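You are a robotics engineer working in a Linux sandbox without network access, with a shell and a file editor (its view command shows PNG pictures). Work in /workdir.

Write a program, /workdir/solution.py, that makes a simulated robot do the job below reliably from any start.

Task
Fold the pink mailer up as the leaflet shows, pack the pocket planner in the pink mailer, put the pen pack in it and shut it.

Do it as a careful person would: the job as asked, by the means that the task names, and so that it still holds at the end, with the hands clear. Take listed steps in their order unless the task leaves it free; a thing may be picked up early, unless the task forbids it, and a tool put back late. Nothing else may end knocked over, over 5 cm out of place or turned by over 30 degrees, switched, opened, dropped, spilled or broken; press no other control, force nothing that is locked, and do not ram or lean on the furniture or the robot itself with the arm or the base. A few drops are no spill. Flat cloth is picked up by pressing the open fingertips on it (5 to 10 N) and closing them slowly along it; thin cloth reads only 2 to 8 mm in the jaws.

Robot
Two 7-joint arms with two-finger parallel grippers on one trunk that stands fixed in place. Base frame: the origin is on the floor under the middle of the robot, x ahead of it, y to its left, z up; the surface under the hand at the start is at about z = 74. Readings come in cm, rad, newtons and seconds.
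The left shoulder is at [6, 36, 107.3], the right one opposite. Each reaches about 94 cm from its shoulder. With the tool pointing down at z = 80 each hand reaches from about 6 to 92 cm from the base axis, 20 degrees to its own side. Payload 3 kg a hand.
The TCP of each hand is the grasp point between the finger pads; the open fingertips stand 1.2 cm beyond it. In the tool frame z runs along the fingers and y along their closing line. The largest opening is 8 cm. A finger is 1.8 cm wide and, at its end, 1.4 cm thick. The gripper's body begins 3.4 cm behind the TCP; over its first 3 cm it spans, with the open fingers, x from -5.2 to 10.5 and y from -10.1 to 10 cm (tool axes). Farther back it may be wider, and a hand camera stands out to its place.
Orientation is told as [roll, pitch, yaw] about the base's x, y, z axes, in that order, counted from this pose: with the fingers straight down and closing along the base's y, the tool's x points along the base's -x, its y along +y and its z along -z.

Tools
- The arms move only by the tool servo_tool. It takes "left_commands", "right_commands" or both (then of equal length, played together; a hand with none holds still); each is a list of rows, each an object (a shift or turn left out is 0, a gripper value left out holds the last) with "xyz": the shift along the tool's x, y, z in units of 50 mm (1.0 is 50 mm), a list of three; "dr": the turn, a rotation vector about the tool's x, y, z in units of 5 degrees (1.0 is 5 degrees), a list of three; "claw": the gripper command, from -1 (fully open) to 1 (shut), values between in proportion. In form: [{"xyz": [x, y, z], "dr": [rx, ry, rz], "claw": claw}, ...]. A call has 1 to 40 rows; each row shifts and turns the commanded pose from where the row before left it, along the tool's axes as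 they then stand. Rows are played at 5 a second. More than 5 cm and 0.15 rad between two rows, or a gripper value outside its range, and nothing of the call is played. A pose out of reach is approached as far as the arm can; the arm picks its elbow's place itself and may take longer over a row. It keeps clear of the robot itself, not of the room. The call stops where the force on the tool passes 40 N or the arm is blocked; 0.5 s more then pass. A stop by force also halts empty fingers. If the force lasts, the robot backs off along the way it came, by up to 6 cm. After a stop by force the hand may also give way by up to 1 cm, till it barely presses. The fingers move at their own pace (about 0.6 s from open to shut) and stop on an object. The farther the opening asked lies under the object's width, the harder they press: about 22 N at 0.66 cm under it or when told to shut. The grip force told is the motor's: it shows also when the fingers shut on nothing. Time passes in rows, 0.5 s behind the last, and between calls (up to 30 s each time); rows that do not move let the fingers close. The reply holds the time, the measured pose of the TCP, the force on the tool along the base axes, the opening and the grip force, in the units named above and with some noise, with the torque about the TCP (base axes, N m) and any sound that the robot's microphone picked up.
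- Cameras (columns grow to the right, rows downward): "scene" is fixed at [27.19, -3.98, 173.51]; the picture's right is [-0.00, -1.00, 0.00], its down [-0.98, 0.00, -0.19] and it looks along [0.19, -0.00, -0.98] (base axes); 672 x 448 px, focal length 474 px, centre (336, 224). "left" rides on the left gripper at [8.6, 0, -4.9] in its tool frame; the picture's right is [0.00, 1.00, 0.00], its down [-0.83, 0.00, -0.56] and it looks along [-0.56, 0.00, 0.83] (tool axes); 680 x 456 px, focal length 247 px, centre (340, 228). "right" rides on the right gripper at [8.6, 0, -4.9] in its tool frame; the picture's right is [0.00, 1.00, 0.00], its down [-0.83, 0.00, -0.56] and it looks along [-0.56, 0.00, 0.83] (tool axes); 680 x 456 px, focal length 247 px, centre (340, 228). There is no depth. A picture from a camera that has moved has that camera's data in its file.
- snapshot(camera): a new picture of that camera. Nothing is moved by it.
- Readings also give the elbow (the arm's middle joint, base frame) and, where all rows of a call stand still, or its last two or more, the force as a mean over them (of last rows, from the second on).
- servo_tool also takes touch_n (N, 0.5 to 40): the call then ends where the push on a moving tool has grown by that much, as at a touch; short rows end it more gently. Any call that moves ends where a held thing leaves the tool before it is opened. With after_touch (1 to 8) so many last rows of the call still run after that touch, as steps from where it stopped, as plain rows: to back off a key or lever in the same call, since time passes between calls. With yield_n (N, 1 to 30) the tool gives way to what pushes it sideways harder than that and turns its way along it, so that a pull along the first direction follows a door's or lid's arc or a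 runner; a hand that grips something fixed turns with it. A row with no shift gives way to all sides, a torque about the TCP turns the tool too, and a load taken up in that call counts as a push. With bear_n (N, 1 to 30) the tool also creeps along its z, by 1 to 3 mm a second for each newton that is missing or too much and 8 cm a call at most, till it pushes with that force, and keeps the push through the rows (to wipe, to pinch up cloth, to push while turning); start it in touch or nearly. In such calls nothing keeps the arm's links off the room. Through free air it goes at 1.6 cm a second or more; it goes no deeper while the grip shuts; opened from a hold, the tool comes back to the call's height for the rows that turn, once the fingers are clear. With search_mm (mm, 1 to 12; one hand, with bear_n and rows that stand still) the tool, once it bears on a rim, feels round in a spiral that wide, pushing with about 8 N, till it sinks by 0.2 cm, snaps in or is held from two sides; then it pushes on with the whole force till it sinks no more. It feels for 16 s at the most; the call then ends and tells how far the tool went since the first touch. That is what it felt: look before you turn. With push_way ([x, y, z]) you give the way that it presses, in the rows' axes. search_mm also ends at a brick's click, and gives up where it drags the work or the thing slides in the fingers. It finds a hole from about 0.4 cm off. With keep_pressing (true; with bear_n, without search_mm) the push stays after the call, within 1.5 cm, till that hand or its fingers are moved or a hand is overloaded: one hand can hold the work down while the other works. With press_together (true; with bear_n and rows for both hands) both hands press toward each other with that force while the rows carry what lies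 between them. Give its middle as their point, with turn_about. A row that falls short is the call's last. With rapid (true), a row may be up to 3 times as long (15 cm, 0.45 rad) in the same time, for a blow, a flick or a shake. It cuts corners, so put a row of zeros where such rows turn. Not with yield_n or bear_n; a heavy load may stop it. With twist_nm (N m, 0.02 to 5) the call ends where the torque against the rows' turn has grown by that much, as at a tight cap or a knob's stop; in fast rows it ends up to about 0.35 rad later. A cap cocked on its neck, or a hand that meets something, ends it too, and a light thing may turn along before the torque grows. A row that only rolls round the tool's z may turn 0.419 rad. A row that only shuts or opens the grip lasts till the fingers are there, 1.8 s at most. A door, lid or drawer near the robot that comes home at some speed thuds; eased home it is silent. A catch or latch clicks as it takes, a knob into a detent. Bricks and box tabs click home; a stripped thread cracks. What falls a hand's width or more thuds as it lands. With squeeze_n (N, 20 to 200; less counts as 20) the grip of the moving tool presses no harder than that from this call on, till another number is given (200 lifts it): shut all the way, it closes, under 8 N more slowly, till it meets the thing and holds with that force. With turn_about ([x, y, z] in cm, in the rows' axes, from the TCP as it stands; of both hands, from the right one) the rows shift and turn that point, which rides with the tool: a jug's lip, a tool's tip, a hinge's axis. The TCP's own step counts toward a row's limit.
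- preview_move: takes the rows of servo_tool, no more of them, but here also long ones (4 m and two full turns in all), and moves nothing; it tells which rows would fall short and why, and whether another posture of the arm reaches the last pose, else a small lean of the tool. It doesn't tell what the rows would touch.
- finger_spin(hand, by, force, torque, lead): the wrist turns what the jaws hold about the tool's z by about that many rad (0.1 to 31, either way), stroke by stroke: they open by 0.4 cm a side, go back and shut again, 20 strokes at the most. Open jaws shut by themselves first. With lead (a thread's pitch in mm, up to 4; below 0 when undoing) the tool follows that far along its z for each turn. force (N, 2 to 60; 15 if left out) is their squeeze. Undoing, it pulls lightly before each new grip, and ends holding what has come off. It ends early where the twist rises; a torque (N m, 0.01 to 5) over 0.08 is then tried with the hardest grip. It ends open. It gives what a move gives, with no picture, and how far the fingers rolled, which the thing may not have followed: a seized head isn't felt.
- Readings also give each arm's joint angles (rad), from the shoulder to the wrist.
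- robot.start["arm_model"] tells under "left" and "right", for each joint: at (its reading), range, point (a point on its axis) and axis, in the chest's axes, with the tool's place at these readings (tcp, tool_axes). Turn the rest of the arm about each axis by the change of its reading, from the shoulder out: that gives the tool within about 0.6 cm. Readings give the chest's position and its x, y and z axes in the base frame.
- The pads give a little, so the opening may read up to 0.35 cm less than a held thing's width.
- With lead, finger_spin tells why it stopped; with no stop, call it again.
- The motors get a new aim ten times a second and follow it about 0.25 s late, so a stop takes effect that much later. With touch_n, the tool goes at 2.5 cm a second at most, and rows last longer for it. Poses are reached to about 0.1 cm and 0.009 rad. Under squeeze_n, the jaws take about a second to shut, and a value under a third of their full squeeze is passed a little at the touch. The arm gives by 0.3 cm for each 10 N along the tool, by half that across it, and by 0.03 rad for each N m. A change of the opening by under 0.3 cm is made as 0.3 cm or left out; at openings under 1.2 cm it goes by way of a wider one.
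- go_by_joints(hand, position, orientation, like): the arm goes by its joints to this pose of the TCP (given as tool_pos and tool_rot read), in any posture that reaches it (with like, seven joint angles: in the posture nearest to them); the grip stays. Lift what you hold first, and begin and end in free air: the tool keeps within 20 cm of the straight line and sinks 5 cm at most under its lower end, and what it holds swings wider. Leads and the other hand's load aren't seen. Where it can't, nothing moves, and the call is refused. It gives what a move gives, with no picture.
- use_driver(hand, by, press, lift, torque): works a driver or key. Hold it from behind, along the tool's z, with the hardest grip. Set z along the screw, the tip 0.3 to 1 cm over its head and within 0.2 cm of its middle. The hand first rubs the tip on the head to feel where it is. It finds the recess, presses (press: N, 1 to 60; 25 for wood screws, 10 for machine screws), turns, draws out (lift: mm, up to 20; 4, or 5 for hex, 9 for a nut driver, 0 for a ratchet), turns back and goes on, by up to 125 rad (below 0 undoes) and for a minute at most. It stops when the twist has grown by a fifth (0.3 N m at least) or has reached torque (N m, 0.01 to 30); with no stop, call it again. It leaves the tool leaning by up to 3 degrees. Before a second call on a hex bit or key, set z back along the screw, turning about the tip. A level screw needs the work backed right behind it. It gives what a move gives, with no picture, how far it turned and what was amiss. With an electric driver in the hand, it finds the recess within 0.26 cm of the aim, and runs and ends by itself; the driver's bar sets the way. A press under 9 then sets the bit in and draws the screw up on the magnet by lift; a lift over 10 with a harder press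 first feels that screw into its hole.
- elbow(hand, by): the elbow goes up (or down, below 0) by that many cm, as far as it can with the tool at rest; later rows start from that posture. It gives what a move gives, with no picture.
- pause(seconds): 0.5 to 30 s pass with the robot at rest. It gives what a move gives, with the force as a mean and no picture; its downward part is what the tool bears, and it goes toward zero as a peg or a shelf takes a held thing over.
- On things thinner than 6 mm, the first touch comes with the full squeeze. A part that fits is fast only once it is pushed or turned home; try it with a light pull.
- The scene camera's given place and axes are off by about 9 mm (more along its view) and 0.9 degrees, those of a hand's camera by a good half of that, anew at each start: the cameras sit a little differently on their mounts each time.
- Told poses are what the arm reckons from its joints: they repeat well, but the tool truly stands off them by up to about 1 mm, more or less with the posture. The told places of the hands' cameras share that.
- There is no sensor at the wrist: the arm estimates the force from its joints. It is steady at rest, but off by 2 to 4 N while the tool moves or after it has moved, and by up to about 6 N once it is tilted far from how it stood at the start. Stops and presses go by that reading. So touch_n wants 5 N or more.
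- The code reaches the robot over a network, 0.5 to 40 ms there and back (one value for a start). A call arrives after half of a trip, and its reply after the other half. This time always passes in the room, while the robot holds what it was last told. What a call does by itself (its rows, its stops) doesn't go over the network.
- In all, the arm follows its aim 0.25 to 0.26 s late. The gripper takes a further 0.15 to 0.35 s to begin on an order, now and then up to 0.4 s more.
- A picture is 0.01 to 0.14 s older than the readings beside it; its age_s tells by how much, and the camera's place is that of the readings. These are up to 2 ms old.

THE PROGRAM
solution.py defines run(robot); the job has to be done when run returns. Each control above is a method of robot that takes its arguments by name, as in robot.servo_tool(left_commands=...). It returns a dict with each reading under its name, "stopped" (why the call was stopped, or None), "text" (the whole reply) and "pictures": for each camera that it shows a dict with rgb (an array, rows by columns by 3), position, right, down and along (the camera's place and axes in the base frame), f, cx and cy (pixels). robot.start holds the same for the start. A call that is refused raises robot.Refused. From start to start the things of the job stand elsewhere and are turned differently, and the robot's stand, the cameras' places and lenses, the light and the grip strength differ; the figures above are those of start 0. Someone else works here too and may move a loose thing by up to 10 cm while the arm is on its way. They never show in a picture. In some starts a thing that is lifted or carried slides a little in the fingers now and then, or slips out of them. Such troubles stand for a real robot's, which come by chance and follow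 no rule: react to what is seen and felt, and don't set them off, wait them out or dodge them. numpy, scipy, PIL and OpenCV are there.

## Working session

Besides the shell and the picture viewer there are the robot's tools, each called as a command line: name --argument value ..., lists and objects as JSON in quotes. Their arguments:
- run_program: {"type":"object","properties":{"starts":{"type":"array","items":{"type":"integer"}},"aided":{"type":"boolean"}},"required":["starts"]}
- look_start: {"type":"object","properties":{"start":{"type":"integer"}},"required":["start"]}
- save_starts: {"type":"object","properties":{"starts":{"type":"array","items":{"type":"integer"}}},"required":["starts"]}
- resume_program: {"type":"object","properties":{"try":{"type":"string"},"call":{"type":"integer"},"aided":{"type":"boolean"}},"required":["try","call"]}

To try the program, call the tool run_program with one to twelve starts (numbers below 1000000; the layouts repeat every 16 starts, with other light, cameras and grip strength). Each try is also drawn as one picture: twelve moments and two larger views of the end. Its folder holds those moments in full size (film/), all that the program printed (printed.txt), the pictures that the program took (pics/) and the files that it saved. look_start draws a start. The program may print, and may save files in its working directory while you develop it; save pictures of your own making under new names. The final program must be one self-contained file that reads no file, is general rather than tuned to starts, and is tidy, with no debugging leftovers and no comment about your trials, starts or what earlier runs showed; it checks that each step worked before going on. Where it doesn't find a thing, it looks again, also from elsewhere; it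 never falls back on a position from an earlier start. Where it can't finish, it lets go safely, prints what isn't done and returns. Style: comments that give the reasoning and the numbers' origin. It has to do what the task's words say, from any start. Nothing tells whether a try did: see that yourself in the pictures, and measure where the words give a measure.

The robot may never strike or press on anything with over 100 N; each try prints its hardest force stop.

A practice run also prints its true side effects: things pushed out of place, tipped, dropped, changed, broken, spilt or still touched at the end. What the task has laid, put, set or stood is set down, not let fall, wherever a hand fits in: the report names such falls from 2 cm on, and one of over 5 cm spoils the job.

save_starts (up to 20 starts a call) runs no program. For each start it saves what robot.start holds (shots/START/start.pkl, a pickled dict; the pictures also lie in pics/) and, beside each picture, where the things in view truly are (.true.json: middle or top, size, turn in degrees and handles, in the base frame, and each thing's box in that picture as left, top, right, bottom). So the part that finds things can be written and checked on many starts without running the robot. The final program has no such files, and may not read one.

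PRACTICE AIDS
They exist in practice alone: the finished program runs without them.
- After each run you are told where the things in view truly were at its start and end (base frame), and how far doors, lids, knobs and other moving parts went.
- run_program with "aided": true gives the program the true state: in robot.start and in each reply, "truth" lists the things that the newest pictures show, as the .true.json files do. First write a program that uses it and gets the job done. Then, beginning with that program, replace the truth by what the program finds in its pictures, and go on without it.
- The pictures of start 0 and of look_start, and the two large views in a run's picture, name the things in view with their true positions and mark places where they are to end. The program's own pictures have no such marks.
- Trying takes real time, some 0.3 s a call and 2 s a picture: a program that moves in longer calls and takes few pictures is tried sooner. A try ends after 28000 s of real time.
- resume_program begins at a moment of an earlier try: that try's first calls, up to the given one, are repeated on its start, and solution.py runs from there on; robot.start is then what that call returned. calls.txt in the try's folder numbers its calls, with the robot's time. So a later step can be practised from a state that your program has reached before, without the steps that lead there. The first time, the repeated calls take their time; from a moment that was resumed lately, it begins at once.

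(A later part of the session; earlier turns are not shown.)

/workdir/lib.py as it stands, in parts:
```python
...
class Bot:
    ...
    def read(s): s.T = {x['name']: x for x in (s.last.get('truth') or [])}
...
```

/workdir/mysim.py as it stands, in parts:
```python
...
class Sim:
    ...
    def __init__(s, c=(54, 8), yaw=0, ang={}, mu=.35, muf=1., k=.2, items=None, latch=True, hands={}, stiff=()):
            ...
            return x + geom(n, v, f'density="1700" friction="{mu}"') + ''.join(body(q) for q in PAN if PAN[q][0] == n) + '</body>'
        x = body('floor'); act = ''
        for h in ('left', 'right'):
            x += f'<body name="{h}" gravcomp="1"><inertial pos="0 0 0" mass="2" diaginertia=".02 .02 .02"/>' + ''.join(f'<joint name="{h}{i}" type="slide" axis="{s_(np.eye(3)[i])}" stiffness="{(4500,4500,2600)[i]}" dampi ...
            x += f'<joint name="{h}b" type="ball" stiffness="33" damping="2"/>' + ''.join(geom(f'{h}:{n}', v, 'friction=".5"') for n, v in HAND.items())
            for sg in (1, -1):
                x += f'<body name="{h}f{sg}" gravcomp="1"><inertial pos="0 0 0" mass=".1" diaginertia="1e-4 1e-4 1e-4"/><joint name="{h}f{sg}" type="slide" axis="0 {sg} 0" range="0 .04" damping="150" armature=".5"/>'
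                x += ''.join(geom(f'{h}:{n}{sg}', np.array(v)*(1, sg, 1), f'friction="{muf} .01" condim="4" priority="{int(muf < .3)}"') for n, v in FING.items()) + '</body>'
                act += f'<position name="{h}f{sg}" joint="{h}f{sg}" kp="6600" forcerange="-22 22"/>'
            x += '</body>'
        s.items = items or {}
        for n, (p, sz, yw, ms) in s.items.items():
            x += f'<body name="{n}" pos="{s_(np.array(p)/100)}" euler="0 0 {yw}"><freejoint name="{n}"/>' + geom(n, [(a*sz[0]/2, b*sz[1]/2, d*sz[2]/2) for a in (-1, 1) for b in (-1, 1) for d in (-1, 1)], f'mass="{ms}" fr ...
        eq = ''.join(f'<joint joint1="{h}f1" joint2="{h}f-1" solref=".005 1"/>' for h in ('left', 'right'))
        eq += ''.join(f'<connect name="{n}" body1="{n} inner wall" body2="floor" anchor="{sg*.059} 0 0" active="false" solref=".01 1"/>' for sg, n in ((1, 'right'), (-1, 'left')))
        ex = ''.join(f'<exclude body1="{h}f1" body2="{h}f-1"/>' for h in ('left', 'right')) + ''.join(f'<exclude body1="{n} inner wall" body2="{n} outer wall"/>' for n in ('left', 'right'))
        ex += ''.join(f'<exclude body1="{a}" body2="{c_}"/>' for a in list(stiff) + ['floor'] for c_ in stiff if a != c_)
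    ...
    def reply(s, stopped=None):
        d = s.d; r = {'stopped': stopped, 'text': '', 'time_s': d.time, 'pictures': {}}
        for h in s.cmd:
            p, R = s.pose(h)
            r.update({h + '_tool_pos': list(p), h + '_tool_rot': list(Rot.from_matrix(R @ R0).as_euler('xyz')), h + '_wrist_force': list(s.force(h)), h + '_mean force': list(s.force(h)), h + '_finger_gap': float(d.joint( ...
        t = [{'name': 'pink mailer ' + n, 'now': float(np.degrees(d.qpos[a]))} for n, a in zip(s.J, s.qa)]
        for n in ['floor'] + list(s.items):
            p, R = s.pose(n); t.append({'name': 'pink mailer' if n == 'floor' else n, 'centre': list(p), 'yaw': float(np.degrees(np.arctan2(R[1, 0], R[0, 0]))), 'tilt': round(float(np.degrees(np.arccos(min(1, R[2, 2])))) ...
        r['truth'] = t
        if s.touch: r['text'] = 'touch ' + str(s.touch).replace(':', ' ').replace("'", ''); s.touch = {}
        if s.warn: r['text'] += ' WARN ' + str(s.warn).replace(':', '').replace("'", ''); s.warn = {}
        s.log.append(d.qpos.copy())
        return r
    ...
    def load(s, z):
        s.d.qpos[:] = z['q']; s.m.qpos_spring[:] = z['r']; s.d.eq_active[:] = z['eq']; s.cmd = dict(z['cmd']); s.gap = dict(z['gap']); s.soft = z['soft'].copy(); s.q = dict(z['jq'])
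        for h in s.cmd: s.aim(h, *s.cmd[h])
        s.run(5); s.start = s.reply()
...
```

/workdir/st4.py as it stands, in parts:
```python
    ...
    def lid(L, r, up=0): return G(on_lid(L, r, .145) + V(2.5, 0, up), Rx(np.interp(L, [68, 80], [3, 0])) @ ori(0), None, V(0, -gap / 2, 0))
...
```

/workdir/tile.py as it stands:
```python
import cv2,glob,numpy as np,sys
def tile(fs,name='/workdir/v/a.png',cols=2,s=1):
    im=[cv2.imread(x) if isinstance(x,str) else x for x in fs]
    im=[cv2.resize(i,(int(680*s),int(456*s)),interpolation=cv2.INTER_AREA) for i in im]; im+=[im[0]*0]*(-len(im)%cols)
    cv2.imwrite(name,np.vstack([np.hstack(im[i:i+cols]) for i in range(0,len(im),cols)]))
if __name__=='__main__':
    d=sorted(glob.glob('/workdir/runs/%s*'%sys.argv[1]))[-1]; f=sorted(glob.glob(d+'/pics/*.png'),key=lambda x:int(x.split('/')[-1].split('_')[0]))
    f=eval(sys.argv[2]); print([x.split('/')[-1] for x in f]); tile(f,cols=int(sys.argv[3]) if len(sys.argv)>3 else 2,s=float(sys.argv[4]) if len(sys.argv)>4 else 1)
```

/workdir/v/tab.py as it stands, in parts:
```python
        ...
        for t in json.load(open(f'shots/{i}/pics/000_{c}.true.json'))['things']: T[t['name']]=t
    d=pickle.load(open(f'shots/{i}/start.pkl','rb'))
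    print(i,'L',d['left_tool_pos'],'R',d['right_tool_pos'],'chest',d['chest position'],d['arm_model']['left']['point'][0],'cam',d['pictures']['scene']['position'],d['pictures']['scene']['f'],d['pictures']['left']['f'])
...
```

View /workdir/v/a.png

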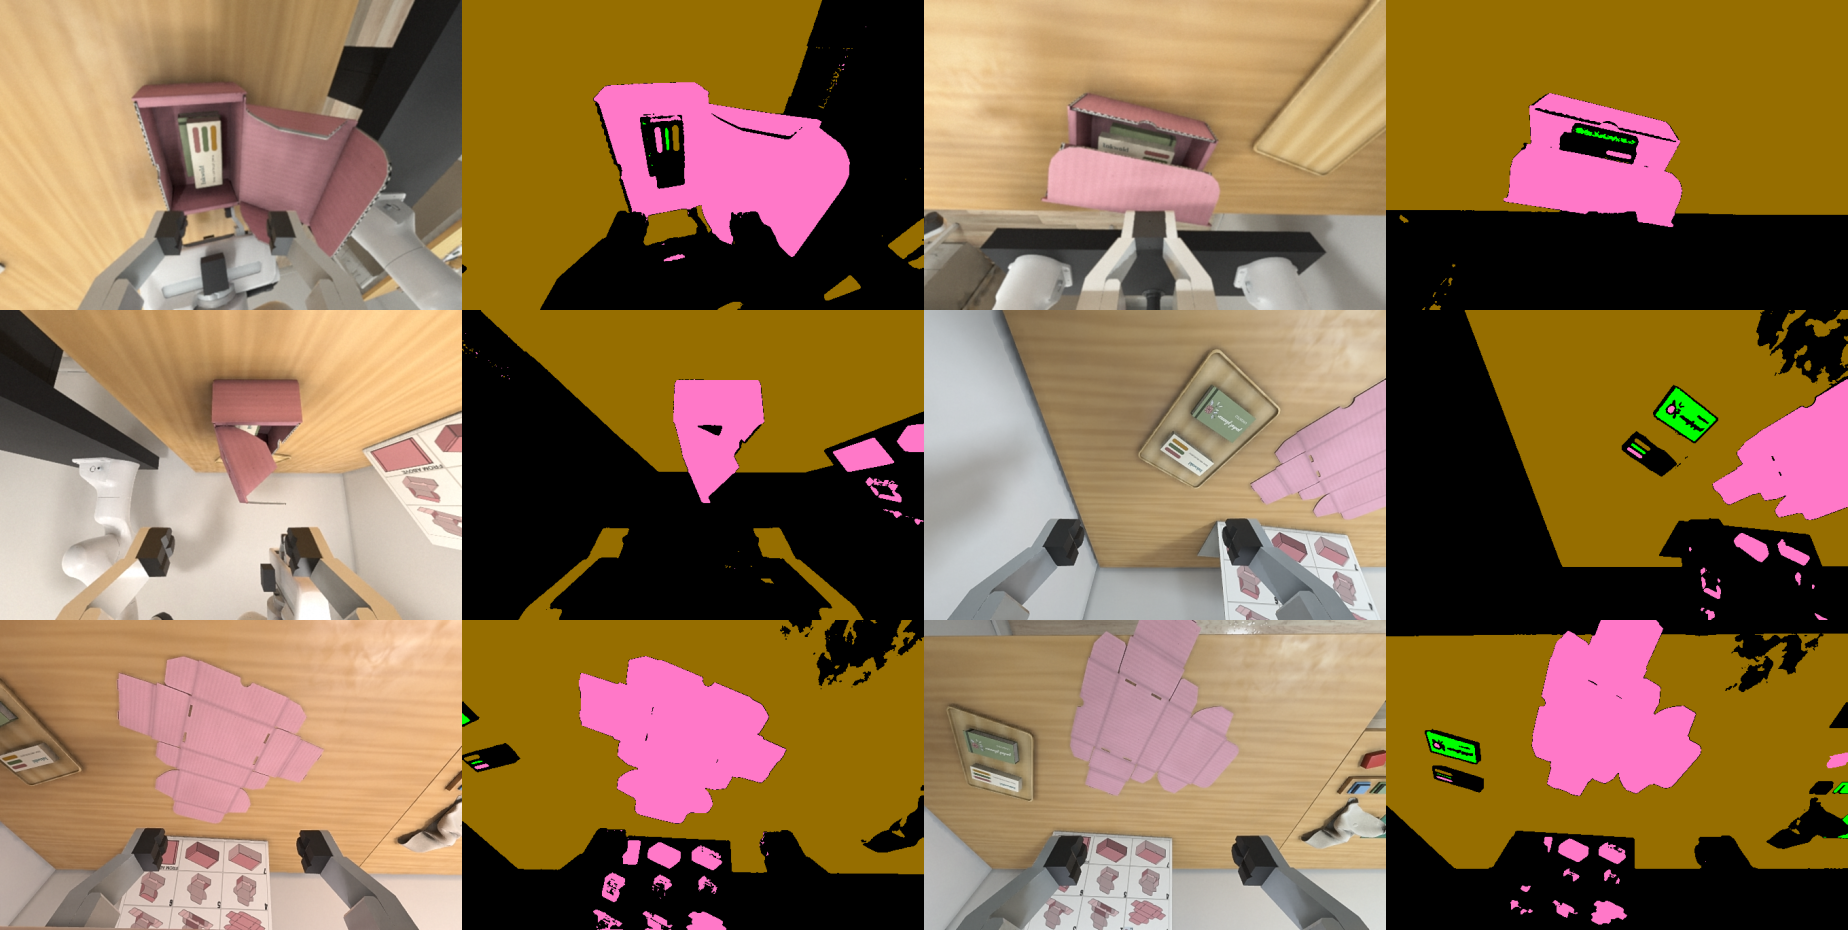

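```bash
cd /workdir && mkdir -p p && cat > p/a_base.py <<'E'
import cv2
import numpy as np
from scipy import ndimage
from scipy.optimize import least_squares
from scipy.spatial.transform import Rotation

# ---------------------------------------------------------------- geometry
# Lengths are in cm and angles in degrees unless a name says otherwise.

TABLE = 74.0                    # height of the work top
HANDS = ('left', 'right')
DOWN = np.diag([-1., 1., -1.])  # the tool's axes where its orientation reads zero
TIP = 1.23                      # the fingertips stand this far beyond the TCP


class Trouble(Exception):
    """A step has not worked."""


def V(*values):
    return np.array(values, float)


def sin(angle):
    return np.sin(np.radians(angle))


def cos(angle):
    return np.cos(np.radians(angle))


def turned(vector):
    """Rotation matrix of a rotation vector in degrees."""
    return cv2.Rodrigues(np.radians(V(*vector)))[0]


def Rx(angle):
    return turned((angle, 0, 0))


def Ry(angle):
    return turned((0, angle, 0))


def Rz(angle):
    return turned((0, 0, angle))


def wrap(angle):
    return (angle + 180) % 360 - 180


def azimuth(vector):
    return np.degrees(np.arctan2(vector[1], vector[0]))


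def span(first, last, step):
    """From first to last in equal steps no longer than step."""
    return np.linspace(first, last, int(np.ceil(abs(last - first) / step - 1e-9)) + 1)


def blend(keys, step):
    """Values along the polyline through keys (the first left out), none changing by more than step."""
    keys = np.array(keys, float)
    return [a + (b - a) * t for a, b in zip(keys, keys[1:]) for t in span(0, 1, step / max(step, np.abs(b - a).max()))[1:]]


def axes(heading, lean=0, toward=None):
    """Tool axes: fingers down and camera toward heading, then leant by lean, by default to the camera's side."""
    toward = heading if toward is None else toward
    return Rz(toward) @ Ry(lean) @ Rz(heading - toward - 180) @ DOWN


class Frame:
    """Axes in which moves are planned. Mirrored, it turns a move for one side of the mailer into that for the other."""

    def __init__(self, origin, matrix):
        self.origin, self.matrix = V(*origin), matrix

    def point(self, local):
        return self.origin + self.matrix @ V(*local)

    def local(self, point):
        return self.matrix.T @ (V(*point) - self.origin)

    def child(self, origin=(0, 0, 0), matrix=np.eye(3)):
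        return Frame(self.point(origin), self.matrix @ matrix)

    def side(self, sign):
        return self.child(matrix=np.diag([sign, 1., 1.]))

    def __call__(self, place, tool, gap=None, spot=(0, 0, 0)):
        """Waypoint (TCP, axes, opening) that puts spot (tool axes, from between the fingertips) at place."""
        tcp = self.point(V(*place) - tool @ (V(*spot) + V(0, 0, TIP)))
        return tcp, self.matrix @ tool @ np.diag([1, np.sign(np.linalg.det(self.matrix)), 1]), gap


def on_table(x, y, yaw=0):
    return Frame((x, y, TABLE), Rz(yaw))
E
cat > p/b_shapes.py <<'E'


# ---------------------------------------------------------------- shapes
# The mailer's frame has its origin under the middle of the floor, x along the length and y toward the lid. Its sides
# are named +1 and -1 after their x. The die line is measured from top views of the flat blank. Every crease lies in the
# middle of the board, and its angle counts from flat toward the inside of the box.

BOARD = .29
HALF = BOARD / 2
END, SIDE = 5.4, 8.82           # creases round the floor: front and back wall at y = -/+ END, side walls at x = -/+ SIDE
EAR_X, WING_X = 8.48, 7.67      # creases of the ears and of the lid's wings
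WALL, ROLL, LID = 5.9, .67, 10.48   # height of back and side walls, width of a side wall's top, depth of the lid
RIM = HALF + WALL               # height of the lid's hinge
PLANNER, PENS = (10, 5.6, 1.7), (11, 4.2, 1.7)


def die_line():
    """Panels as name: (parent, point of the crease, its axis, outline on the flat blank), parents first."""
    def whole(half):
        return half + [(-x, y) for x, y in half[::-1]]

    panels = {
        'floor': (None, None, None, whole([(SIDE, -END), (SIDE, END)])),
        'front': ('floor', (0, -END), (-1, 0), whole([(0.1, -9.95), (.85, -10.3), (1.2, -11.15), (EAR_X, -11.15), (EAR_X, -END)])),
        'back': ('floor', (0, END), (1, 0), whole([(EAR_X, END), (EAR_X, 11.3)])),
        'lid': ('back', (0, 11.3), (1, 0), whole([(WING_X, 11.3), (WING_X, 21.78)])),
        'tuck': ('lid', (0, 21.78), (1, 0), whole([(7.25, 21.78), (7.25, 24.9), (7, 26), (6.2, 26.8), (5.1, 27.08)]))}
    ear = [(EAR_X, 5.65), (13.02, 5.65), (13.42, 6.05), (13.42, 9.37), (11.02, 10.8), (EAR_X, 10.97)]
    wing = [(WING_X, 11.6), (8.8, 11.87), (9.7, 12.41), (10.6, 13.32), (12.68, 15.95), (12.68, 19.4), (WING_X, 21.13)]
    for s in (1, -1):
        for name, parent, outline in (
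                ('front ear', 'front', [(x, -y) for x, y in ear[::-1]]), ('back ear', 'back', ear), ('wing', 'lid', wing),
                ('outer', 'floor', [(SIDE, -5.49), (14.72, -5.49), (14.72, 5.49), (SIDE, 5.49)]),
                ('top', ('outer', s), [(14.72, -5.03), (15.39, -5.03), (15.39, 5.03), (14.72, 5.03)]),
                ('inner', ('top', s), [(15.39, -5.03), (21.07, -4.77), (21.07, 4.77), (15.39, 5.03)])):
            panels[name, s] = parent, (s * outline[0][0], 0), (0, -s), [(s * x, y) for x, y in outline[::s]]
    return panels


class Mailer:
    """The mailer as pink faces. Its state holds x, y, yaw and the angle of each panel that isn't flat."""
    colour = 'pink'
    panels = die_line()

    def __init__(self):
        # Two faces a panel, each anticlockwise from outside. The cut edges show white fluting, so they are left out.
        self.flat, self.faces, count = {}, [], 0
        for name, (_, _, _, outline) in self.panels.items():
            self.flat[name] = V(*[(x, y, HALF) for x, y in outline], *[(x, y, -HALF) for x, y in outline[::-1]])
            self.faces += list(count + np.arange(2 * len(outline)).reshape(2, -1))
            count += 2 * len(outline)

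    def corners(self, state):
        poses = {'floor': (Rz(state['yaw']), V(state['x'], state['y'], TABLE + HALF))}
        for name, (parent, point, axis, _) in self.panels.items():
            if parent:
                (matrix, shift), fold = poses[parent], turned(V(*axis, 0) * state.get(name, 0))
                poses[name] = matrix @ fold, shift + matrix @ (V(*point, 0) - fold @ V(*point, 0))
        return np.vstack([self.flat[name] @ matrix.T + shift for name, (matrix, shift) in poses.items()])


def block(xs, ys, zs):
    return V(*[(x, y, z) for x in xs for y in ys for z in zs])


class Item:
    """A thing to pack, as a block. Its state holds x, y, z of the middle and yaw, with pitch and roll if it is tilted."""
    colour = 'other'
    faces = [np.array(f) for f in ((0, 1, 3, 2), (4, 6, 7, 5), (0, 4, 5, 1), (2, 3, 7, 6), (0, 2, 6, 4), (1, 5, 7, 3))]

    def __init__(self, name, size):
        self.name, self.size = name, V(*size)

    @staticmethod
    def frame(state):
        return Frame((state['x'], state['y'], state['z']), Rz(state['yaw']) @ Ry(state.get('pitch', 0)) @ Rx(state.get('roll', 0)))

    def corners(self, state):
        frame = self.frame(state)
        return block(*[(-s / 2, s / 2) for s in self.size]) @ frame.matrix.T + frame.origin


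def hand_blocks(gap):
    """Blocks round fingers, body, camera and wrist in tool axes, a little larger than they are."""
    fingers = [np.vstack([block((-1.2, 1.2), (s * (gap / 2 - .3), s * (gap / 2 + 1.7)), (TIP + .3, -.7)),
                          block((-1.4, 1.4), (s * gap / 2, s * (gap / 2 + 3)), (-1.9, -3.6))]) for s in (1, -1)]
    return fingers, [block((-2.5, 2.5), (-10.6, 10.6), (-3.1, -10)), block((-5.6, 11.8), (-2.2, 2.2), (-4, -10.5)),
                     block((-5.5, 5.5), (-5.5, 5.5), (-10, -24))]
E
cat > p/c_vision.py <<'E'


# ---------------------------------------------------------------- seeing

class View:
    """A picture of a hand's camera, sorted by colour, with the parts that the hands hide."""

    def __init__(self, picture, mount, blocks):
        self.picture, self.mount = picture, mount
        # Log ratios of red and blue to green hardly change with shade. The table, most of every picture, gives the
        # white balance: it is set to (.21, -.36), where pink lies at (.28, .05), grey at (.04, -.05) and green below u = 0.
        logs = np.log(cv2.GaussianBlur(picture['rgb'].astype(np.float32), (0, 0), .7) + 6)
        u, v = logs[..., 0] - logs[..., 1], logs[..., 2] - logs[..., 1]
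        table = (u > .1) & (v < -.25)
        if table.sum() > 5000:
            u, v = u - np.median(u[table]) + .21, v - np.median(v[table]) - .36
        pink = np.clip(.5 + np.minimum((u - .16) / .16, (v + .3 * u + .08) / .3), 0, 1)
        wood = np.clip(.5 + np.minimum((u - .07) / .16, (-.23 - v) / .16), 0, 1)
        self.shares = {'pink': pink, 'wood': wood, 'other': np.clip(1 - pink - wood, 0, 1), 'green': (u < -.03) & (v < -.08)}
        hidden = np.zeros(u.shape, np.uint8)
        for corners in blocks:
            if (self.in_camera(corners)[:, 2] > 1).all():
                cv2.fillConvexPoly(hidden, cv2.convexHull(self.project(corners).astype(np.int32)), 1)
        self.clear = hidden == 0

    def camera(self):
        """Place and axes (columns: right, down, along) as told, corrected by the mount's turn and shift."""
        told = V(*[self.picture[key] for key in ('right', 'down', 'along')]).T
        return self.picture['position'] + told @ self.mount[3:], told @ turned(self.mount[:3])

    def in_camera(self, points):
        place, matrix = self.camera()
        return (points - place) @ matrix

    def project(self, points):
        p = self.in_camera(points)
        return p[:, :2] / np.maximum(p[:, 2:], 1) * self.picture['f'] + (self.picture['cx'] - .5, self.picture['cy'] - .5)

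    def lift(self, pixels, height):
        """The points at this height that the pixels show."""
        place, matrix = self.camera()
        rays = (np.array(pixels) - (self.picture['cx'] - .5, self.picture['cy'] - .5)) / self.picture['f']
        rays = np.c_[rays, np.ones(len(rays))] @ matrix.T
        return place + rays * (height - place[2]) / np.minimum(rays[:, 2:], -.05)

    @staticmethod
    def sample(image, pixels):
        return ndimage.map_coordinates(image.astype(np.float32), [pixels[..., 1], pixels[..., 0]], order=1)

    def draw(self, shape, corners):
        """The shape's mask, the pixels of its corners and the faces that look at the camera."""
        pixels = self.project(corners)
        mask, facing = np.zeros(self.clear.shape, np.uint8), []
        for face in shape.faces:
            if cv2.contourArea(pixels[face].astype(np.float32), True) < 0:
                cv2.fillPoly(mask, [np.round(pixels[face] * 8).astype(np.int32)], 1, shift=3)
                facing.append(face)
        return cv2.morphologyEx(mask, cv2.MORPH_CLOSE, np.ones((3, 3))) > 0, pixels, facing

    def edges(self, shape, corners, reach):
        """Points of the shape's outline (as weights of its corners), their normals and where the picture has the edge."""
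        mask, pixels, facing = self.draw(shape, corners)
        weights, normals = [np.zeros((0, len(corners)))], [np.zeros((0, 2))]
        for face in facing:
            for i, j in zip(face, np.roll(face, -1)):
                along = pixels[j] - pixels[i]
                length = np.hypot(*along)
                t = np.arange(2, min(length, 900) - 2, 4) / max(length, 1)
                weights.append(np.zeros((len(t), len(corners))))
                weights[-1][:, i], weights[-1][:, j] = 1 - t, t
                normals.append(np.tile(V(-along[1], along[0]) / max(length, 1), (len(t), 1)))
        weights, normals = np.vstack(weights), np.vstack(normals)
        offsets = np.arange(-reach - 4, reach + 4) + .5
        lines = self.project(weights @ corners)[:, None] + normals[:, None] * offsets[:, None]
        drawn = self.sample(mask, lines[:, reach + 1:reach + 9])
        keep = (drawn[:, :2].min(1) > .5) & (drawn[:, -2:].max(1) < .5) & (self.sample(self.clear, lines).min(1) > .99)
        weights, normals, lines = weights[keep], normals[keep], lines[keep]
        # The edge is the nearest fall from four pixels of the colour to four without it. The colour's sum over those
        # eight places it to a part of a pixel.
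        sums = np.cumsum(np.pad(self.sample(self.shares[shape.colour], lines), ((0, 0), (1, 0))), 1)
        inside, outside = sums[:, 4:-4] - sums[:, :-8], sums[:, 8:] - sums[:, 4:-4]
        best = np.argmax(inside - outside - np.abs(np.arange(-reach, reach + 1)) / reach, 1)
        inside, outside = (part[np.arange(len(best)), best] for part in (inside, outside))
        found = inside - outside > 2
        targets = lines[:, reach + 4] + normals * (best - reach - .5 + inside + outside - 4)[:, None]
        return weights[found], normals[found], targets[found], len(found)


def fit(views, shape, state, free, reaches=(20, 10, 5, 4), mounts=()):
    """Moves the shape's outline onto the edges in the views, by the free parts of the state and the given mounts.

    Returns the state and the share of the visible outline that lies within two pixels of an edge."""
    state = {key: 0 for key in free} | state
    first = V(*[state[key] for key in free], *np.ravel(mounts), 0)
    # Weak pulls keep what the views don't show where it was. The last unknown is how far blur has spread the colour.
    pull = V(*[.5 if key in ('x', 'y', 'z') else .1 for key in free], *[2] * (6 * len(mounts)), 2)

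    def misfit(values):
        state.update(zip(free, values))
        for mount, part in zip(mounts, values[len(free):-1].reshape(-1, 6)):
            mount[:] = part
        corners = shape.corners(state)
        gaps = [((view.project(weights @ corners) - targets) * normals).sum(1) + values[-1]
                for view, (weights, normals, targets, _) in zip(views, matches)]
        return np.concatenate(gaps + [pull * (values - first)])

    values = first
    for reach in reaches:
        matches = [view.edges(shape, shape.corners(state), reach) for view in views]
        values = least_squares(misfit, values, loss='soft_l1' if reach > 5 else 'cauchy', f_scale=max(.7, reach / 10), max_nfev=12).x
        gaps = misfit(values)[:-len(values)]
    return state, (np.abs(gaps) < 2).sum() / max(40, sum(match[3] for match in matches))


def largest_patch(mask):
    _, labels, stats, _ = cv2.connectedComponentsWithStats(cv2.morphologyEx(mask.astype(np.uint8), cv2.MORPH_CLOSE, np.ones((7, 7))))
    return labels == 1 + np.argmax(stats[1:, cv2.CC_STAT_AREA]) if len(stats) > 1 else mask


def overlap(view, shape, state, patch):
    """Intersection over union of the drawn shape and a patch of the picture."""
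    mask = view.draw(shape, shape.corners(state))[0] & view.clear
    return (mask & patch).sum() / max(1, (mask | patch).sum())


def search(view, shape, state, patch, yaws):
    """The state in which the shape covers the patch best: at each yaw its centroid is moved onto the patch's."""
    def centre(mask):
        moments = cv2.moments(mask.astype(np.uint8))
        return view.lift([V(moments['m10'], moments['m01']) / max(1, moments['m00'])], TABLE + 2)[0]

    goal, tries = centre(patch), []
    for yaw in yaws:
        trial = state | {'x': goal[0], 'y': goal[1], 'yaw': yaw}
        for _ in range(3):
            shift = goal - centre(view.draw(shape, shape.corners(trial))[0] & view.clear)
            trial = trial | {'x': trial['x'] + shift[0], 'y': trial['y'] + shift[1]}
        tries.append(trial)
    return max(tries, key=lambda trial: overlap(view, shape, trial, patch))
E
cat > c2.py <<'E'
import pickle,glob,json,time
from tile import tile
for f in ('a_base','b_shapes','c_vision'): exec(open(f'p/{f}.py').read())
np.set_printoptions(precision=2,suppress=True,linewidth=200)
M=Mailer(); ims=[]
def blocks(r,h):
    out=[]
    for k in HANDS:
        R=Rotation.from_euler('xyz',r[k+'_tool_rot']).as_matrix()@DOWN; f,b=hand_blocks(r[k+'_finger_gap'])
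        out+=[c@R.T+r[k+'_tool_pos'] for c in f+(b if k!=h else [])]
    return out
def overlay(v,shape,st):
    im=np.ascontiguousarray(v.picture['rgb'][...,::-1]); im[~v.clear]//=2
    m=v.draw(shape,shape.corners(st))[0]; im[m&~ndimage.binary_erosion(m)]=(255,0,0)
    for t in v.edges(shape,shape.corners(st),4)[2]: im[int(round(t[1])),int(round(t[0]))]=(0,255,0)
    return im
if __name__=='__main__':
  for i in range(16):
    s=pickle.load(open(f'shots/{i}/start.pkl','rb')); t0=time.time()
    T={t['name']:t for t in json.load(open(f'shots/{i}/pics/000_scene.true.json'))['things']+json.load(open(f'shots/{i}/pics/000_left.true.json'))['things']}['pink mailer']
    v=View(s['pictures']['left'],np.zeros(6),blocks(s,'left')); patch=largest_patch((v.shares['pink']>.5)&v.clear)
    st=search(v,M,{},patch,range(0,360,10)); st,q=fit([v],M,st,('x','y','yaw'))
    st2,q2=fit([v],M,st,('x','y','yaw'),mounts=[v.mount])
    print(i,T['centre'][2],V(st['x']-T['centre'][0],st['y']-T['centre'][1],wrap(st['yaw']-T['yaw'])),'%.2f %.2f iou %.3f'%(q,q2,overlap(v,M,st2,patch)),v.mount,'%.1fs'%(time.time()-t0))
    ims.append(overlay(v,M,st2))
  tile(ims[:4],cols=2)
E
python c2.py
```

```text
0 74.1 [-0.12  0.14 -0.69] 0.86 0.99 iou 0.984 [-0.34 -0.4  -0.14  0.03  0.11 -0.81] 0.4s
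1 74.1 [ 0.2  -0.16  0.35] 0.85 0.97 iou 0.980 [ 0.39  0.2   0.12 -0.01 -0.11  0.53] 0.4s
2 74.1 [ 0.24  0.37 -0.63] 0.96 0.98 iou 0.984 [-0.51 -0.38 -0.13  0.02  0.06 -0.13] 0.4s
3 74.1 [-1.29 -0.25 -1.83] 0.18 0.98 iou 0.982 [-0.23 -0.31 -0.11 -0.   -0.13  1.25] 0.4s
4 74.1 [-1.2  -0.71 -0.03] 0.77 0.98 iou 0.985 [-0.65 -0.23 -0.11 -0.01 -0.13  1.26] 0.4s
5 74.1 [-0.36 -0.33 -0.01] 0.96 0.96 iou 0.975 [-0.15  0.39  0.14 -0.02 -0.09  0.11] 0.6s
6 74.1 [-0.92  0.15  0.36] 0.84 0.98 iou 0.989 [-0.33  0.39  0.15 -0.02 -0.19  0.54] 0.6s
7 74.1 [ 0.09 -0.69  0.48] 0.96 0.96 iou 0.987 [ 0.15 -0.   -0.   -0.   -0.07  0.12] 0.6s
8 74.1 [ 1.    0.36 -0.36] 0.57 0.96 iou 0.985 [-1.04  0.23  0.12  0.02  0.08 -1.88] 0.6s
9 74.1 [-0.45  0.21  0.3 ] 0.92 0.99 iou 0.981 [-0.45  0.11  0.08 -0.01 -0.14  0.79] 0.4s
10 74.1 [-0.12  0.37  0.12] 0.97 0.94 iou 0.979 [-0.41 -0.28 -0.14  0.01  0.07 -0.18] 0.3s
11 74.1 [ 5.55  2.39 24.44] 0.09 0.08 iou 0.651 [-0.02 -0.03 -0.03 -0.04 -0.04  2.05] 0.5s
12 74.1 [-0.63 -0.06 -1.13] 0.99 0.99 iou 0.980 [-0.03 -0.08 -0.05  0.   -0.01  0.01] 0.3s
13 74.1 [-0.23  0.4   0.18] 1.00 1.00 iou 0.985 [-0.7  -0.66 -0.12  0.03 -0.01 -0.04] 0.3s
14 74.1 [-0.51 -0.36  0.31] 0.99 0.99 iou 0.985 [-0.02  0.54  0.12 -0.02 -0.16  0.44] 0.4s
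15 74.1 [-0.09  0.5   0.47] 0.77 0.94 iou 0.979 [-0.42 -0.56 -0.12  0.02 -0.13  0.93] 0.4s
```

View /workdir/v/a.png

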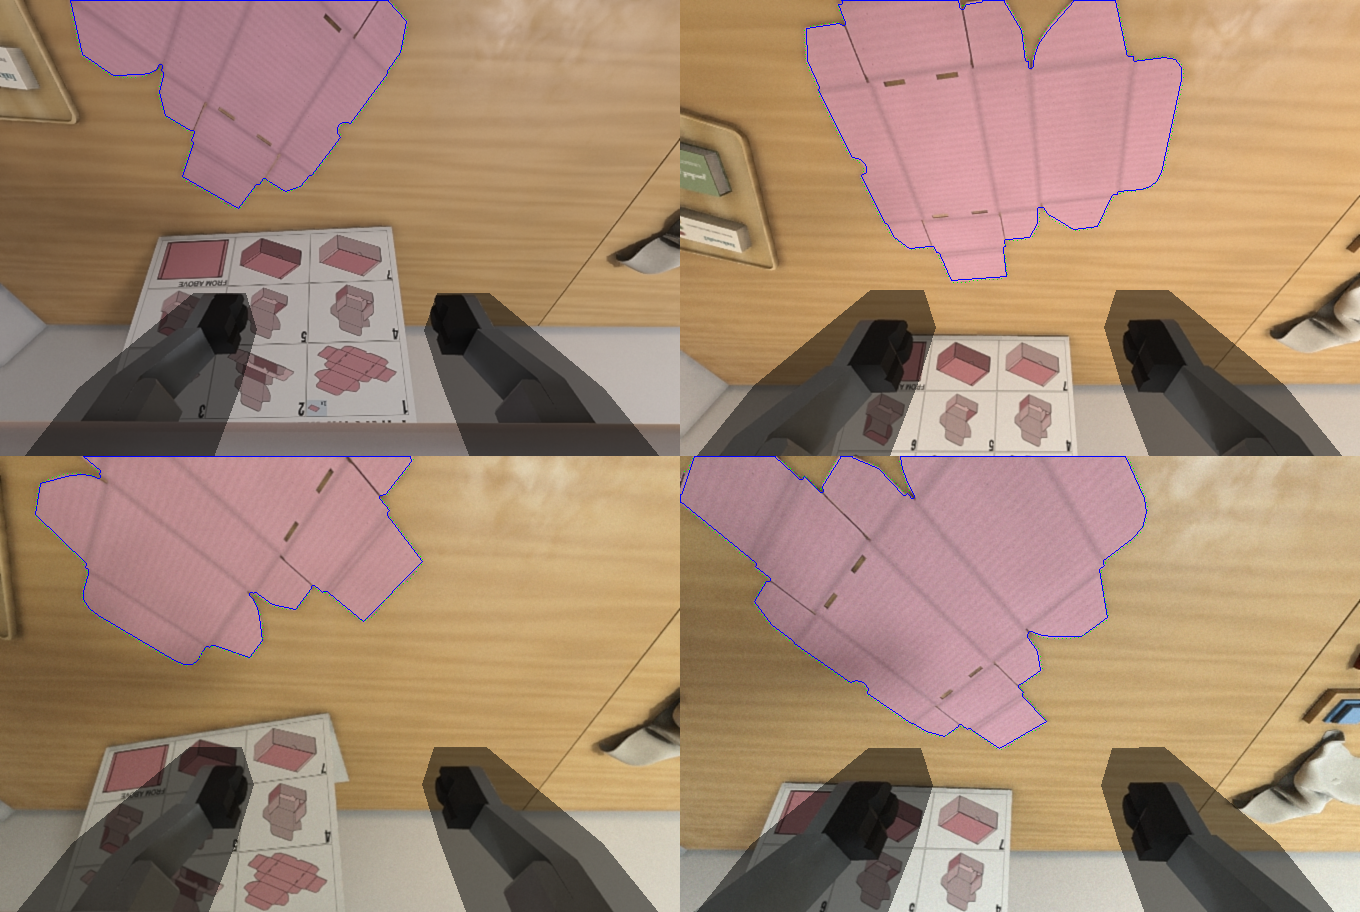

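```bash
cd /workdir; ls; cat lib.py
```

```text
c1.py
c2.py
e1.py
e10.py
e11.py
e12.py
e13.py
e14.py
e15.py
e16.py
e17.py
e18.py
e19.py
e2.py
e20.py
e21.py
e22.py
e23.py
e24.py
e25.py
e26.py
e27.py
e28.py
e29.py
e3.py
e30.py
e31.py
e32.py
e33.py
e34.py
e4.py
e5.py
e6.py
e7.py
e8.py
e9.py
fit2.py
fit3.py
fit4.py
fitmeet.py
g1.py
g2.py
g3.py
g4.py
g5.py
g6.py
g7.py
kin.py
last.sh
lib.py
lib0.py
lib1.py
lib2.py
meet2.pkl
mysim.py
o1.py
o2.py
o3.py
p
pics
runs
s1.pkl
s2.pkl
s3.pkl
shots
solution.py
st1.py
st2.py
st3.py
st4.py
start0
t1.py
t2.py
t3.py
t4.py
t5.py
t6.py
t7.py
t8.py
t9.py
t9b.py
tile.py
v
vis.py
import numpy as np, cv2, pickle
from scipy.optimize import least_squares
from scipy.spatial.transform import Rotation as Rot
np.set_printoptions(precision=2, suppress=True, linewidth=200)
R0 = np.diag([-1., 1., -1.])
def Rx(d): return Rot.from_euler('x', d, degrees=True).as_matrix()
def Ry(d): return Rot.from_euler('y', d, degrees=True).as_matrix()
def Rz(d): return Rot.from_euler('z', d, degrees=True).as_matrix()
def V(*a): return np.array(a, float)
def sd(a): return np.sin(np.radians(a))
def cd(a): return np.cos(np.radians(a))
def wrap(a): return (a + 180) % 360 - 180
def span(a, b, step): return np.linspace(a, b, int(np.ceil(abs(b - a) / step - 1e-9)) + 1)
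ELB = False; QUIET = True
OUT = {'left': 58, 'right': -38}; RIGHT_ELBOW = -39
CAM = V(8.6, 0, -4.9)
TIP = 1.23
H = ('left', 'right')
SH = {'front wall': 'F', 'back wall': 'B', 'lid': 'L', 'tuck flap': 'T', 'left front ear': 'lf', 'right front ear': 'rf', 'left back ear': 'lb', 'right back ear': 'rb',
      'left outer wall': 'lO', 'left wall top': 'lT', 'left inner wall': 'lI', 'right outer wall': 'rO', 'right wall top': 'rT', 'right inner wall': 'rI', 'left lid wing': 'lW', 'right lid wing': 'rW'}
def ori(az, lean=0, lean_az=None):
    """camera (tool x) toward azimuth az; the hand leans by lean toward azimuth lean_az"""
    if lean_az is None: lean_az = az
    return Rz(lean_az) @ Ry(lean) @ Rz(-lean_az) @ Rz(az - 180) @ R0
def azimuth(v): return np.degrees(np.arctan2(v[1], v[0]))
def easy_az(h, p):
    side = 1 if h == 'left' else -1
    return 180 - 50 * side + 1.3 * azimuth(p - V(6, 36 * side, 0))
def twist(h, p, R): return wrap(azimuth(R[:, 0]) - easy_az(h, p))
class Fail(Exception): pass
class Frame:
    def __init__(s, o, M): s.o = np.array(o, float); s.M = M
    def sub(s, o=(0, 0, 0), turn=0): return Frame(s.pt(o), s.M @ Rz(turn))
    def mirror(s, side): return Frame(s.o, s.M @ np.diag([side, 1., 1.]))
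    def pt(s, p): return s.o + s.M @ np.array(p, float)
    def local(s, p): return s.M.T @ (np.array(p, float) - s.o)
    def __call__(s, p, R, gap=None, pt=(0, 0, 0)):
        """waypoint that puts the tool point pt (from the tip centre) at p"""
        tcp = s.pt(np.array(p, float) - R @ (np.array(pt, float) + V(0, 0, TIP)))
        return (tcp, s.M @ R @ np.diag([1, np.sign(np.linalg.det(s.M)), 1]), gap)
class Bot:
    def __init__(s, robot):
        s.r = robot; s.last = robot.start; s.model = robot.start.get('arm_model') or pickle.load(open('/workdir/shots/1/start.pkl', 'rb'))['arm_model']; s.cmd = {}; s.n = 0; s.T = {}; s.F = Frame((0, 0, 74), np.eye(3))
        for h in H: s.sync(h)
        s.read()
    def read(s): s.T = {x['name']: x for x in (s.last.get('truth') or [])}
    def frame(s):
        m = s.T['pink mailer']; yaw = m['yaw']
        P = [(t['pivot'], n) for n, t in s.T.items() if 'axis' in t and n[12:] in ('front wall', 'back wall', 'left outer wall', 'right outer wall')]
        if P:
            es = [wrap(np.degrees(np.arctan2(s.T[n]['axis'][1], s.T[n]['axis'][0])) - yaw + 45) % 90 - 45 for p, n in P]
            yaw += np.clip(np.mean(es), -.5, .5)
        s.F = Frame((m['centre'][0], m['centre'][1], 74), Rz(yaw)); s.yaw = yaw
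        return s.F
    def sync(s, h): s.cmd[h] = s.pose(h)
    def pose(s, h): return np.array(s.last[h + '_tool_pos'], float), Rot.from_euler('xyz', s.last[h + '_tool_rot']).as_matrix() @ R0
    def tip(s, h):
        p, R = s.pose(h); return p + TIP * R[:, 2]
    def force(s, h): return np.array(s.last[h + '_wrist_force'])
    def go(s, moves, step=4.0, turn=0.13, say=None, hold=0, ok=False, **kw):
        W = {h: list(w) for h, w in moves.items()}
        K = max(len(w) for w in W.values())
        for h in W: W[h] += [W[h][-1]] * (K - len(W[h]))
        rows = {h: [] for h in W}; ends = {h: [] for h in W}; cur = {h: s.cmd[h] for h in W}
        for k in range(K):
            rv = {h: Rot.from_matrix(cur[h][1].T @ W[h][k][1]).as_rotvec() for h in W}
            n = max(1, int(np.ceil(max(max(np.linalg.norm(W[h][k][0] - cur[h][0]) / step, np.linalg.norm(rv[h]) / turn) for h in W) - 1e-6)))
            for h in W:
                p, R = cur[h]; d = (W[h][k][0] - p) / n
                for i in range(n):
                    row = {'xyz': list(R.T @ d / 5), 'dr': list(np.degrees(rv[h] / n) / 5)}
                    if W[h][k][2] is not None: row['claw'] = float(1 - W[h][k][2] / 4)
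                    rows[h].append(row); R = R @ Rot.from_rotvec(rv[h] / n).as_matrix(); p = p + d
                    ends[h].append((p, R))
                cur[h] = (p, R)
        for h in W:
            rows[h] += [{}] * hold; ends[h] += [ends[h][-1]] * hold
        N = len(rows[h]); notes = []
        for i in range(0, N, 40):
            s.last = s.r.servo_tool(**{h + '_commands': rows[h][i:i + 40] for h in W}, **kw); s.n += 1
            for h in W: s.cmd[h] = ends[h][min(N, i + 40) - 1]
            notes += [l for l in s.last['text'].split('\n') if l and not any(k in l.split(':')[0] for k in ('time_s', 'tool_pos', 'tool_rot', 'wrist_force', 'mean force', 'torque', 'finger_gap', 'grip_force', 'joint angles', 'elbow', 'chest', 'joints allow', 'stops so far', 'stopped in'))]
            if s.last['stopped']:
                notes.append('STOP ' + s.last['stopped'][:100])
                for h in W: s.sync(h)
                break
            if 'out of reach' in s.last['text']:
                for h in W: s.sync(h)
                break
        if notes: print('  NOTE', s.n, *notes)
        s.read()
        if s.last['right_elbow'][1] < -41.5 and 'right' in W: print('  ELBOW', s.n, V(*s.last['right_elbow']))
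        if say is not None: s.say(say)
        if not ok and 'touch_n' not in kw and (s.last['stopped'] or 'out of reach' in s.last['text']): s.say('FAIL'); print([s.last[h + '_joint angles'] for h in H]); raise Fail
        return s.last
    def chain(s, h, q):
        m = s.model[h]; R, t = np.array(s.last.get('chest axes', np.eye(3))).T, np.array(s.last.get('chest position', (0, 0, 107.3)))
        turns = Rot.from_rotvec(np.array(m['axis']) * (q - m['at'])[:, None]).as_matrix()
        for i, (r, p) in enumerate(zip(turns, np.array(m['point']))):
            if i == 3: elbow = t + R @ p
            t = t + R @ (p - r @ p); R = R @ r
        return t + R @ m['tcp'], R @ np.array(m['tool_axes']).T, elbow
    def posture(s, h, p, R, elbow=None, near=None):
        lo, hi = np.array(s.model[h]['range']).T; mid, half = (lo + hi) / 2, (hi - lo) / 2
        def misfit(x):
            t, M, e = s.chain(h, x)
            wish = .5 * (x - near) if near is not None else .3 * x[2] if elbow is None else .04 * (e[1] - elbow)
            return np.r_[2 * (t - p), 60 * Rot.from_matrix(M @ R.T).as_rotvec(), wish, ((x - mid) / half) ** 9, .3 * max(0, RIGHT_ELBOW - e[1]), .05 * x[[0, 2, 4]]]
        az = -np.radians(azimuth(p - 20 * R[:, 2] - V(6, 36 if h == 'left' else -36, 0))); swing = 0 if elbow is None else 1.2 if h == 'left' else .5
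        seeds = [near] if near is not None else [V(az - swing, .5, swing, 1.9, 0, 1, j) for j in (-2.5, -.8, .9)]
        fit = min((least_squares(misfit, np.clip(x, lo + .1, hi - .1), bounds=(lo + .05, hi - .05), max_nfev=40, ftol=1e-4) for x in seeds), key=lambda r: r.cost)
        if np.abs(fit.fun[:6]).max() > 1: print('  NOTE poor posture', h, fit.fun[:6])
        return fit.x
    def by_joints(s, h, p, R, like):
        q, p0 = V(*s.last[h + '_joint angles']), s.cmd[h][0]
        t, M, _ = s.chain(h, (q + like) / 2); off = t - (p0 + p) / 2; d = p - p0
        off -= d * (off @ d) / (d @ d + 25)
        if np.linalg.norm(off) > 3.5:
            s.by_joints(h, t - off, M, s.posture(h, t - off, M, near=(q + like) / 2))
            return s.by_joints(h, p, R, like)
        s.last = s.r.go_by_joints(hand=h, position=list(p), orientation=list(Rot.from_matrix(R @ R0).as_euler('xyz')), like=list(like)); s.n += 1; s.read()
        s.cmd[h] = (p, R)
        if ELB or s.last['stopped'] or np.abs(like - s.last[h + '_joint angles']).max() > .25 or s.last['text'].startswith(' WARN') or s.last['text'].startswith('touch'): print('  JOINTS', s.n, h, like, V(*s.last[h + '_joint angles']), V(*s.last[h + '_elbow']), s.last['stopped'], '%.2f' % np.linalg.norm(s.pose(h)[0] - p), s.last['text'] if len(s.last['text']) < 200 else '')
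        if s.last['stopped']: raise Fail
    def travel(s, moves, out=False, **kw):
        for h, way in moves.items():
            p, R, _ = way[0]
            s.by_joints(h, p, R, s.posture(h, p, R, OUT[h] if out else None))
        if any(len(w) > 1 or (w[0][2] is not None and abs(w[0][2] - s.last[h + '_finger_gap']) > .2) for h, w in moves.items()): s.go(moves, **kw)
    def wing_out(s, h, touching=True):
        like = s.posture(h, *s.cmd[h], OUT[h])
        s.last = s.r.elbow(hand=h, by=float(s.chain(h, like)[2][2] - s.last[h + '_elbow'][2])); s.n += 1; s.read()
    def pause(s, t):
        s.last = s.r.pause(seconds=t); s.n += 1; s.read()
        if 'heard' in s.last['text']: print('  NOTE', [l for l in s.last['text'].split('\n') if 'heard' in l])
    def ang(s): return {SH[n[12:]]: t['now'] for n, t in s.T.items() if n[12:] in SH}
    def say(s, txt=''):
        m = s.T.get('pink mailer'); a = s.ang(); f = lambda v, d=1: '[' + ' '.join('%.*f' % (d, x) for x in v) + ']'
        print('%s #%d' % (txt, s.n), *['%s%s F%s g%.2f' % (h[0].upper(), f(s.F.local(s.tip(h))), f(s.F.M.T @ s.force(h), 0), s.last[h + '_finger_gap']) + (' e%s' % f(s.last[h + '_elbow'][1:], 0) if ELB else '') for h in H],
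              '' if not m else 'M%s %.0f t%s' % (f(s.F.local(m['centre'])), wrap(m['yaw'] - s.yaw), m['tilt']), ' '.join('%s=%.0f' % (k, a[k]) for k in SH.values() if k in a and abs(a[k]) > 1.5 and not (QUIET and k not in ('L', 'T', 'lW', 'rW') and abs(a[k] - 90) < 4)))
    def snap(s, c, name=None):
        s.last = dict(s.last, **s.r.snapshot(camera=c)); s.n += 1; s.read()
        p = s.last['pictures'][c]
        if name: pickle.dump(dict(p, truth=s.T), open(name + '.pkl', 'wb'))
        return p
    def overview(s, c=None):
        if c is None: c = s.frame().pt((0, 5, 0))
        s.travel({'left': [(V(*c[:2], 74) + V(2, 0, 28), Ry(30) @ R0, 8)], 'right': [(V(45, -30, 105), R0, 8)]})
        s.snap('left'); return s.frame()
BOARD = .29
FRONT = V(-.9, 0, 0)     # fingertip edge on the side away from the camera
def blend(keys, step):
    out = []
    for a, c in zip(keys, keys[1:]):
        a, c = V(*a), V(*c)
        out += [a + (c - a) * t for t in span(0, 1, step / max(step, np.abs(c - a).max()))[1:]]
    return out
def run(robot):
    try: main(Bot(robot))
    except Fail: pass
```

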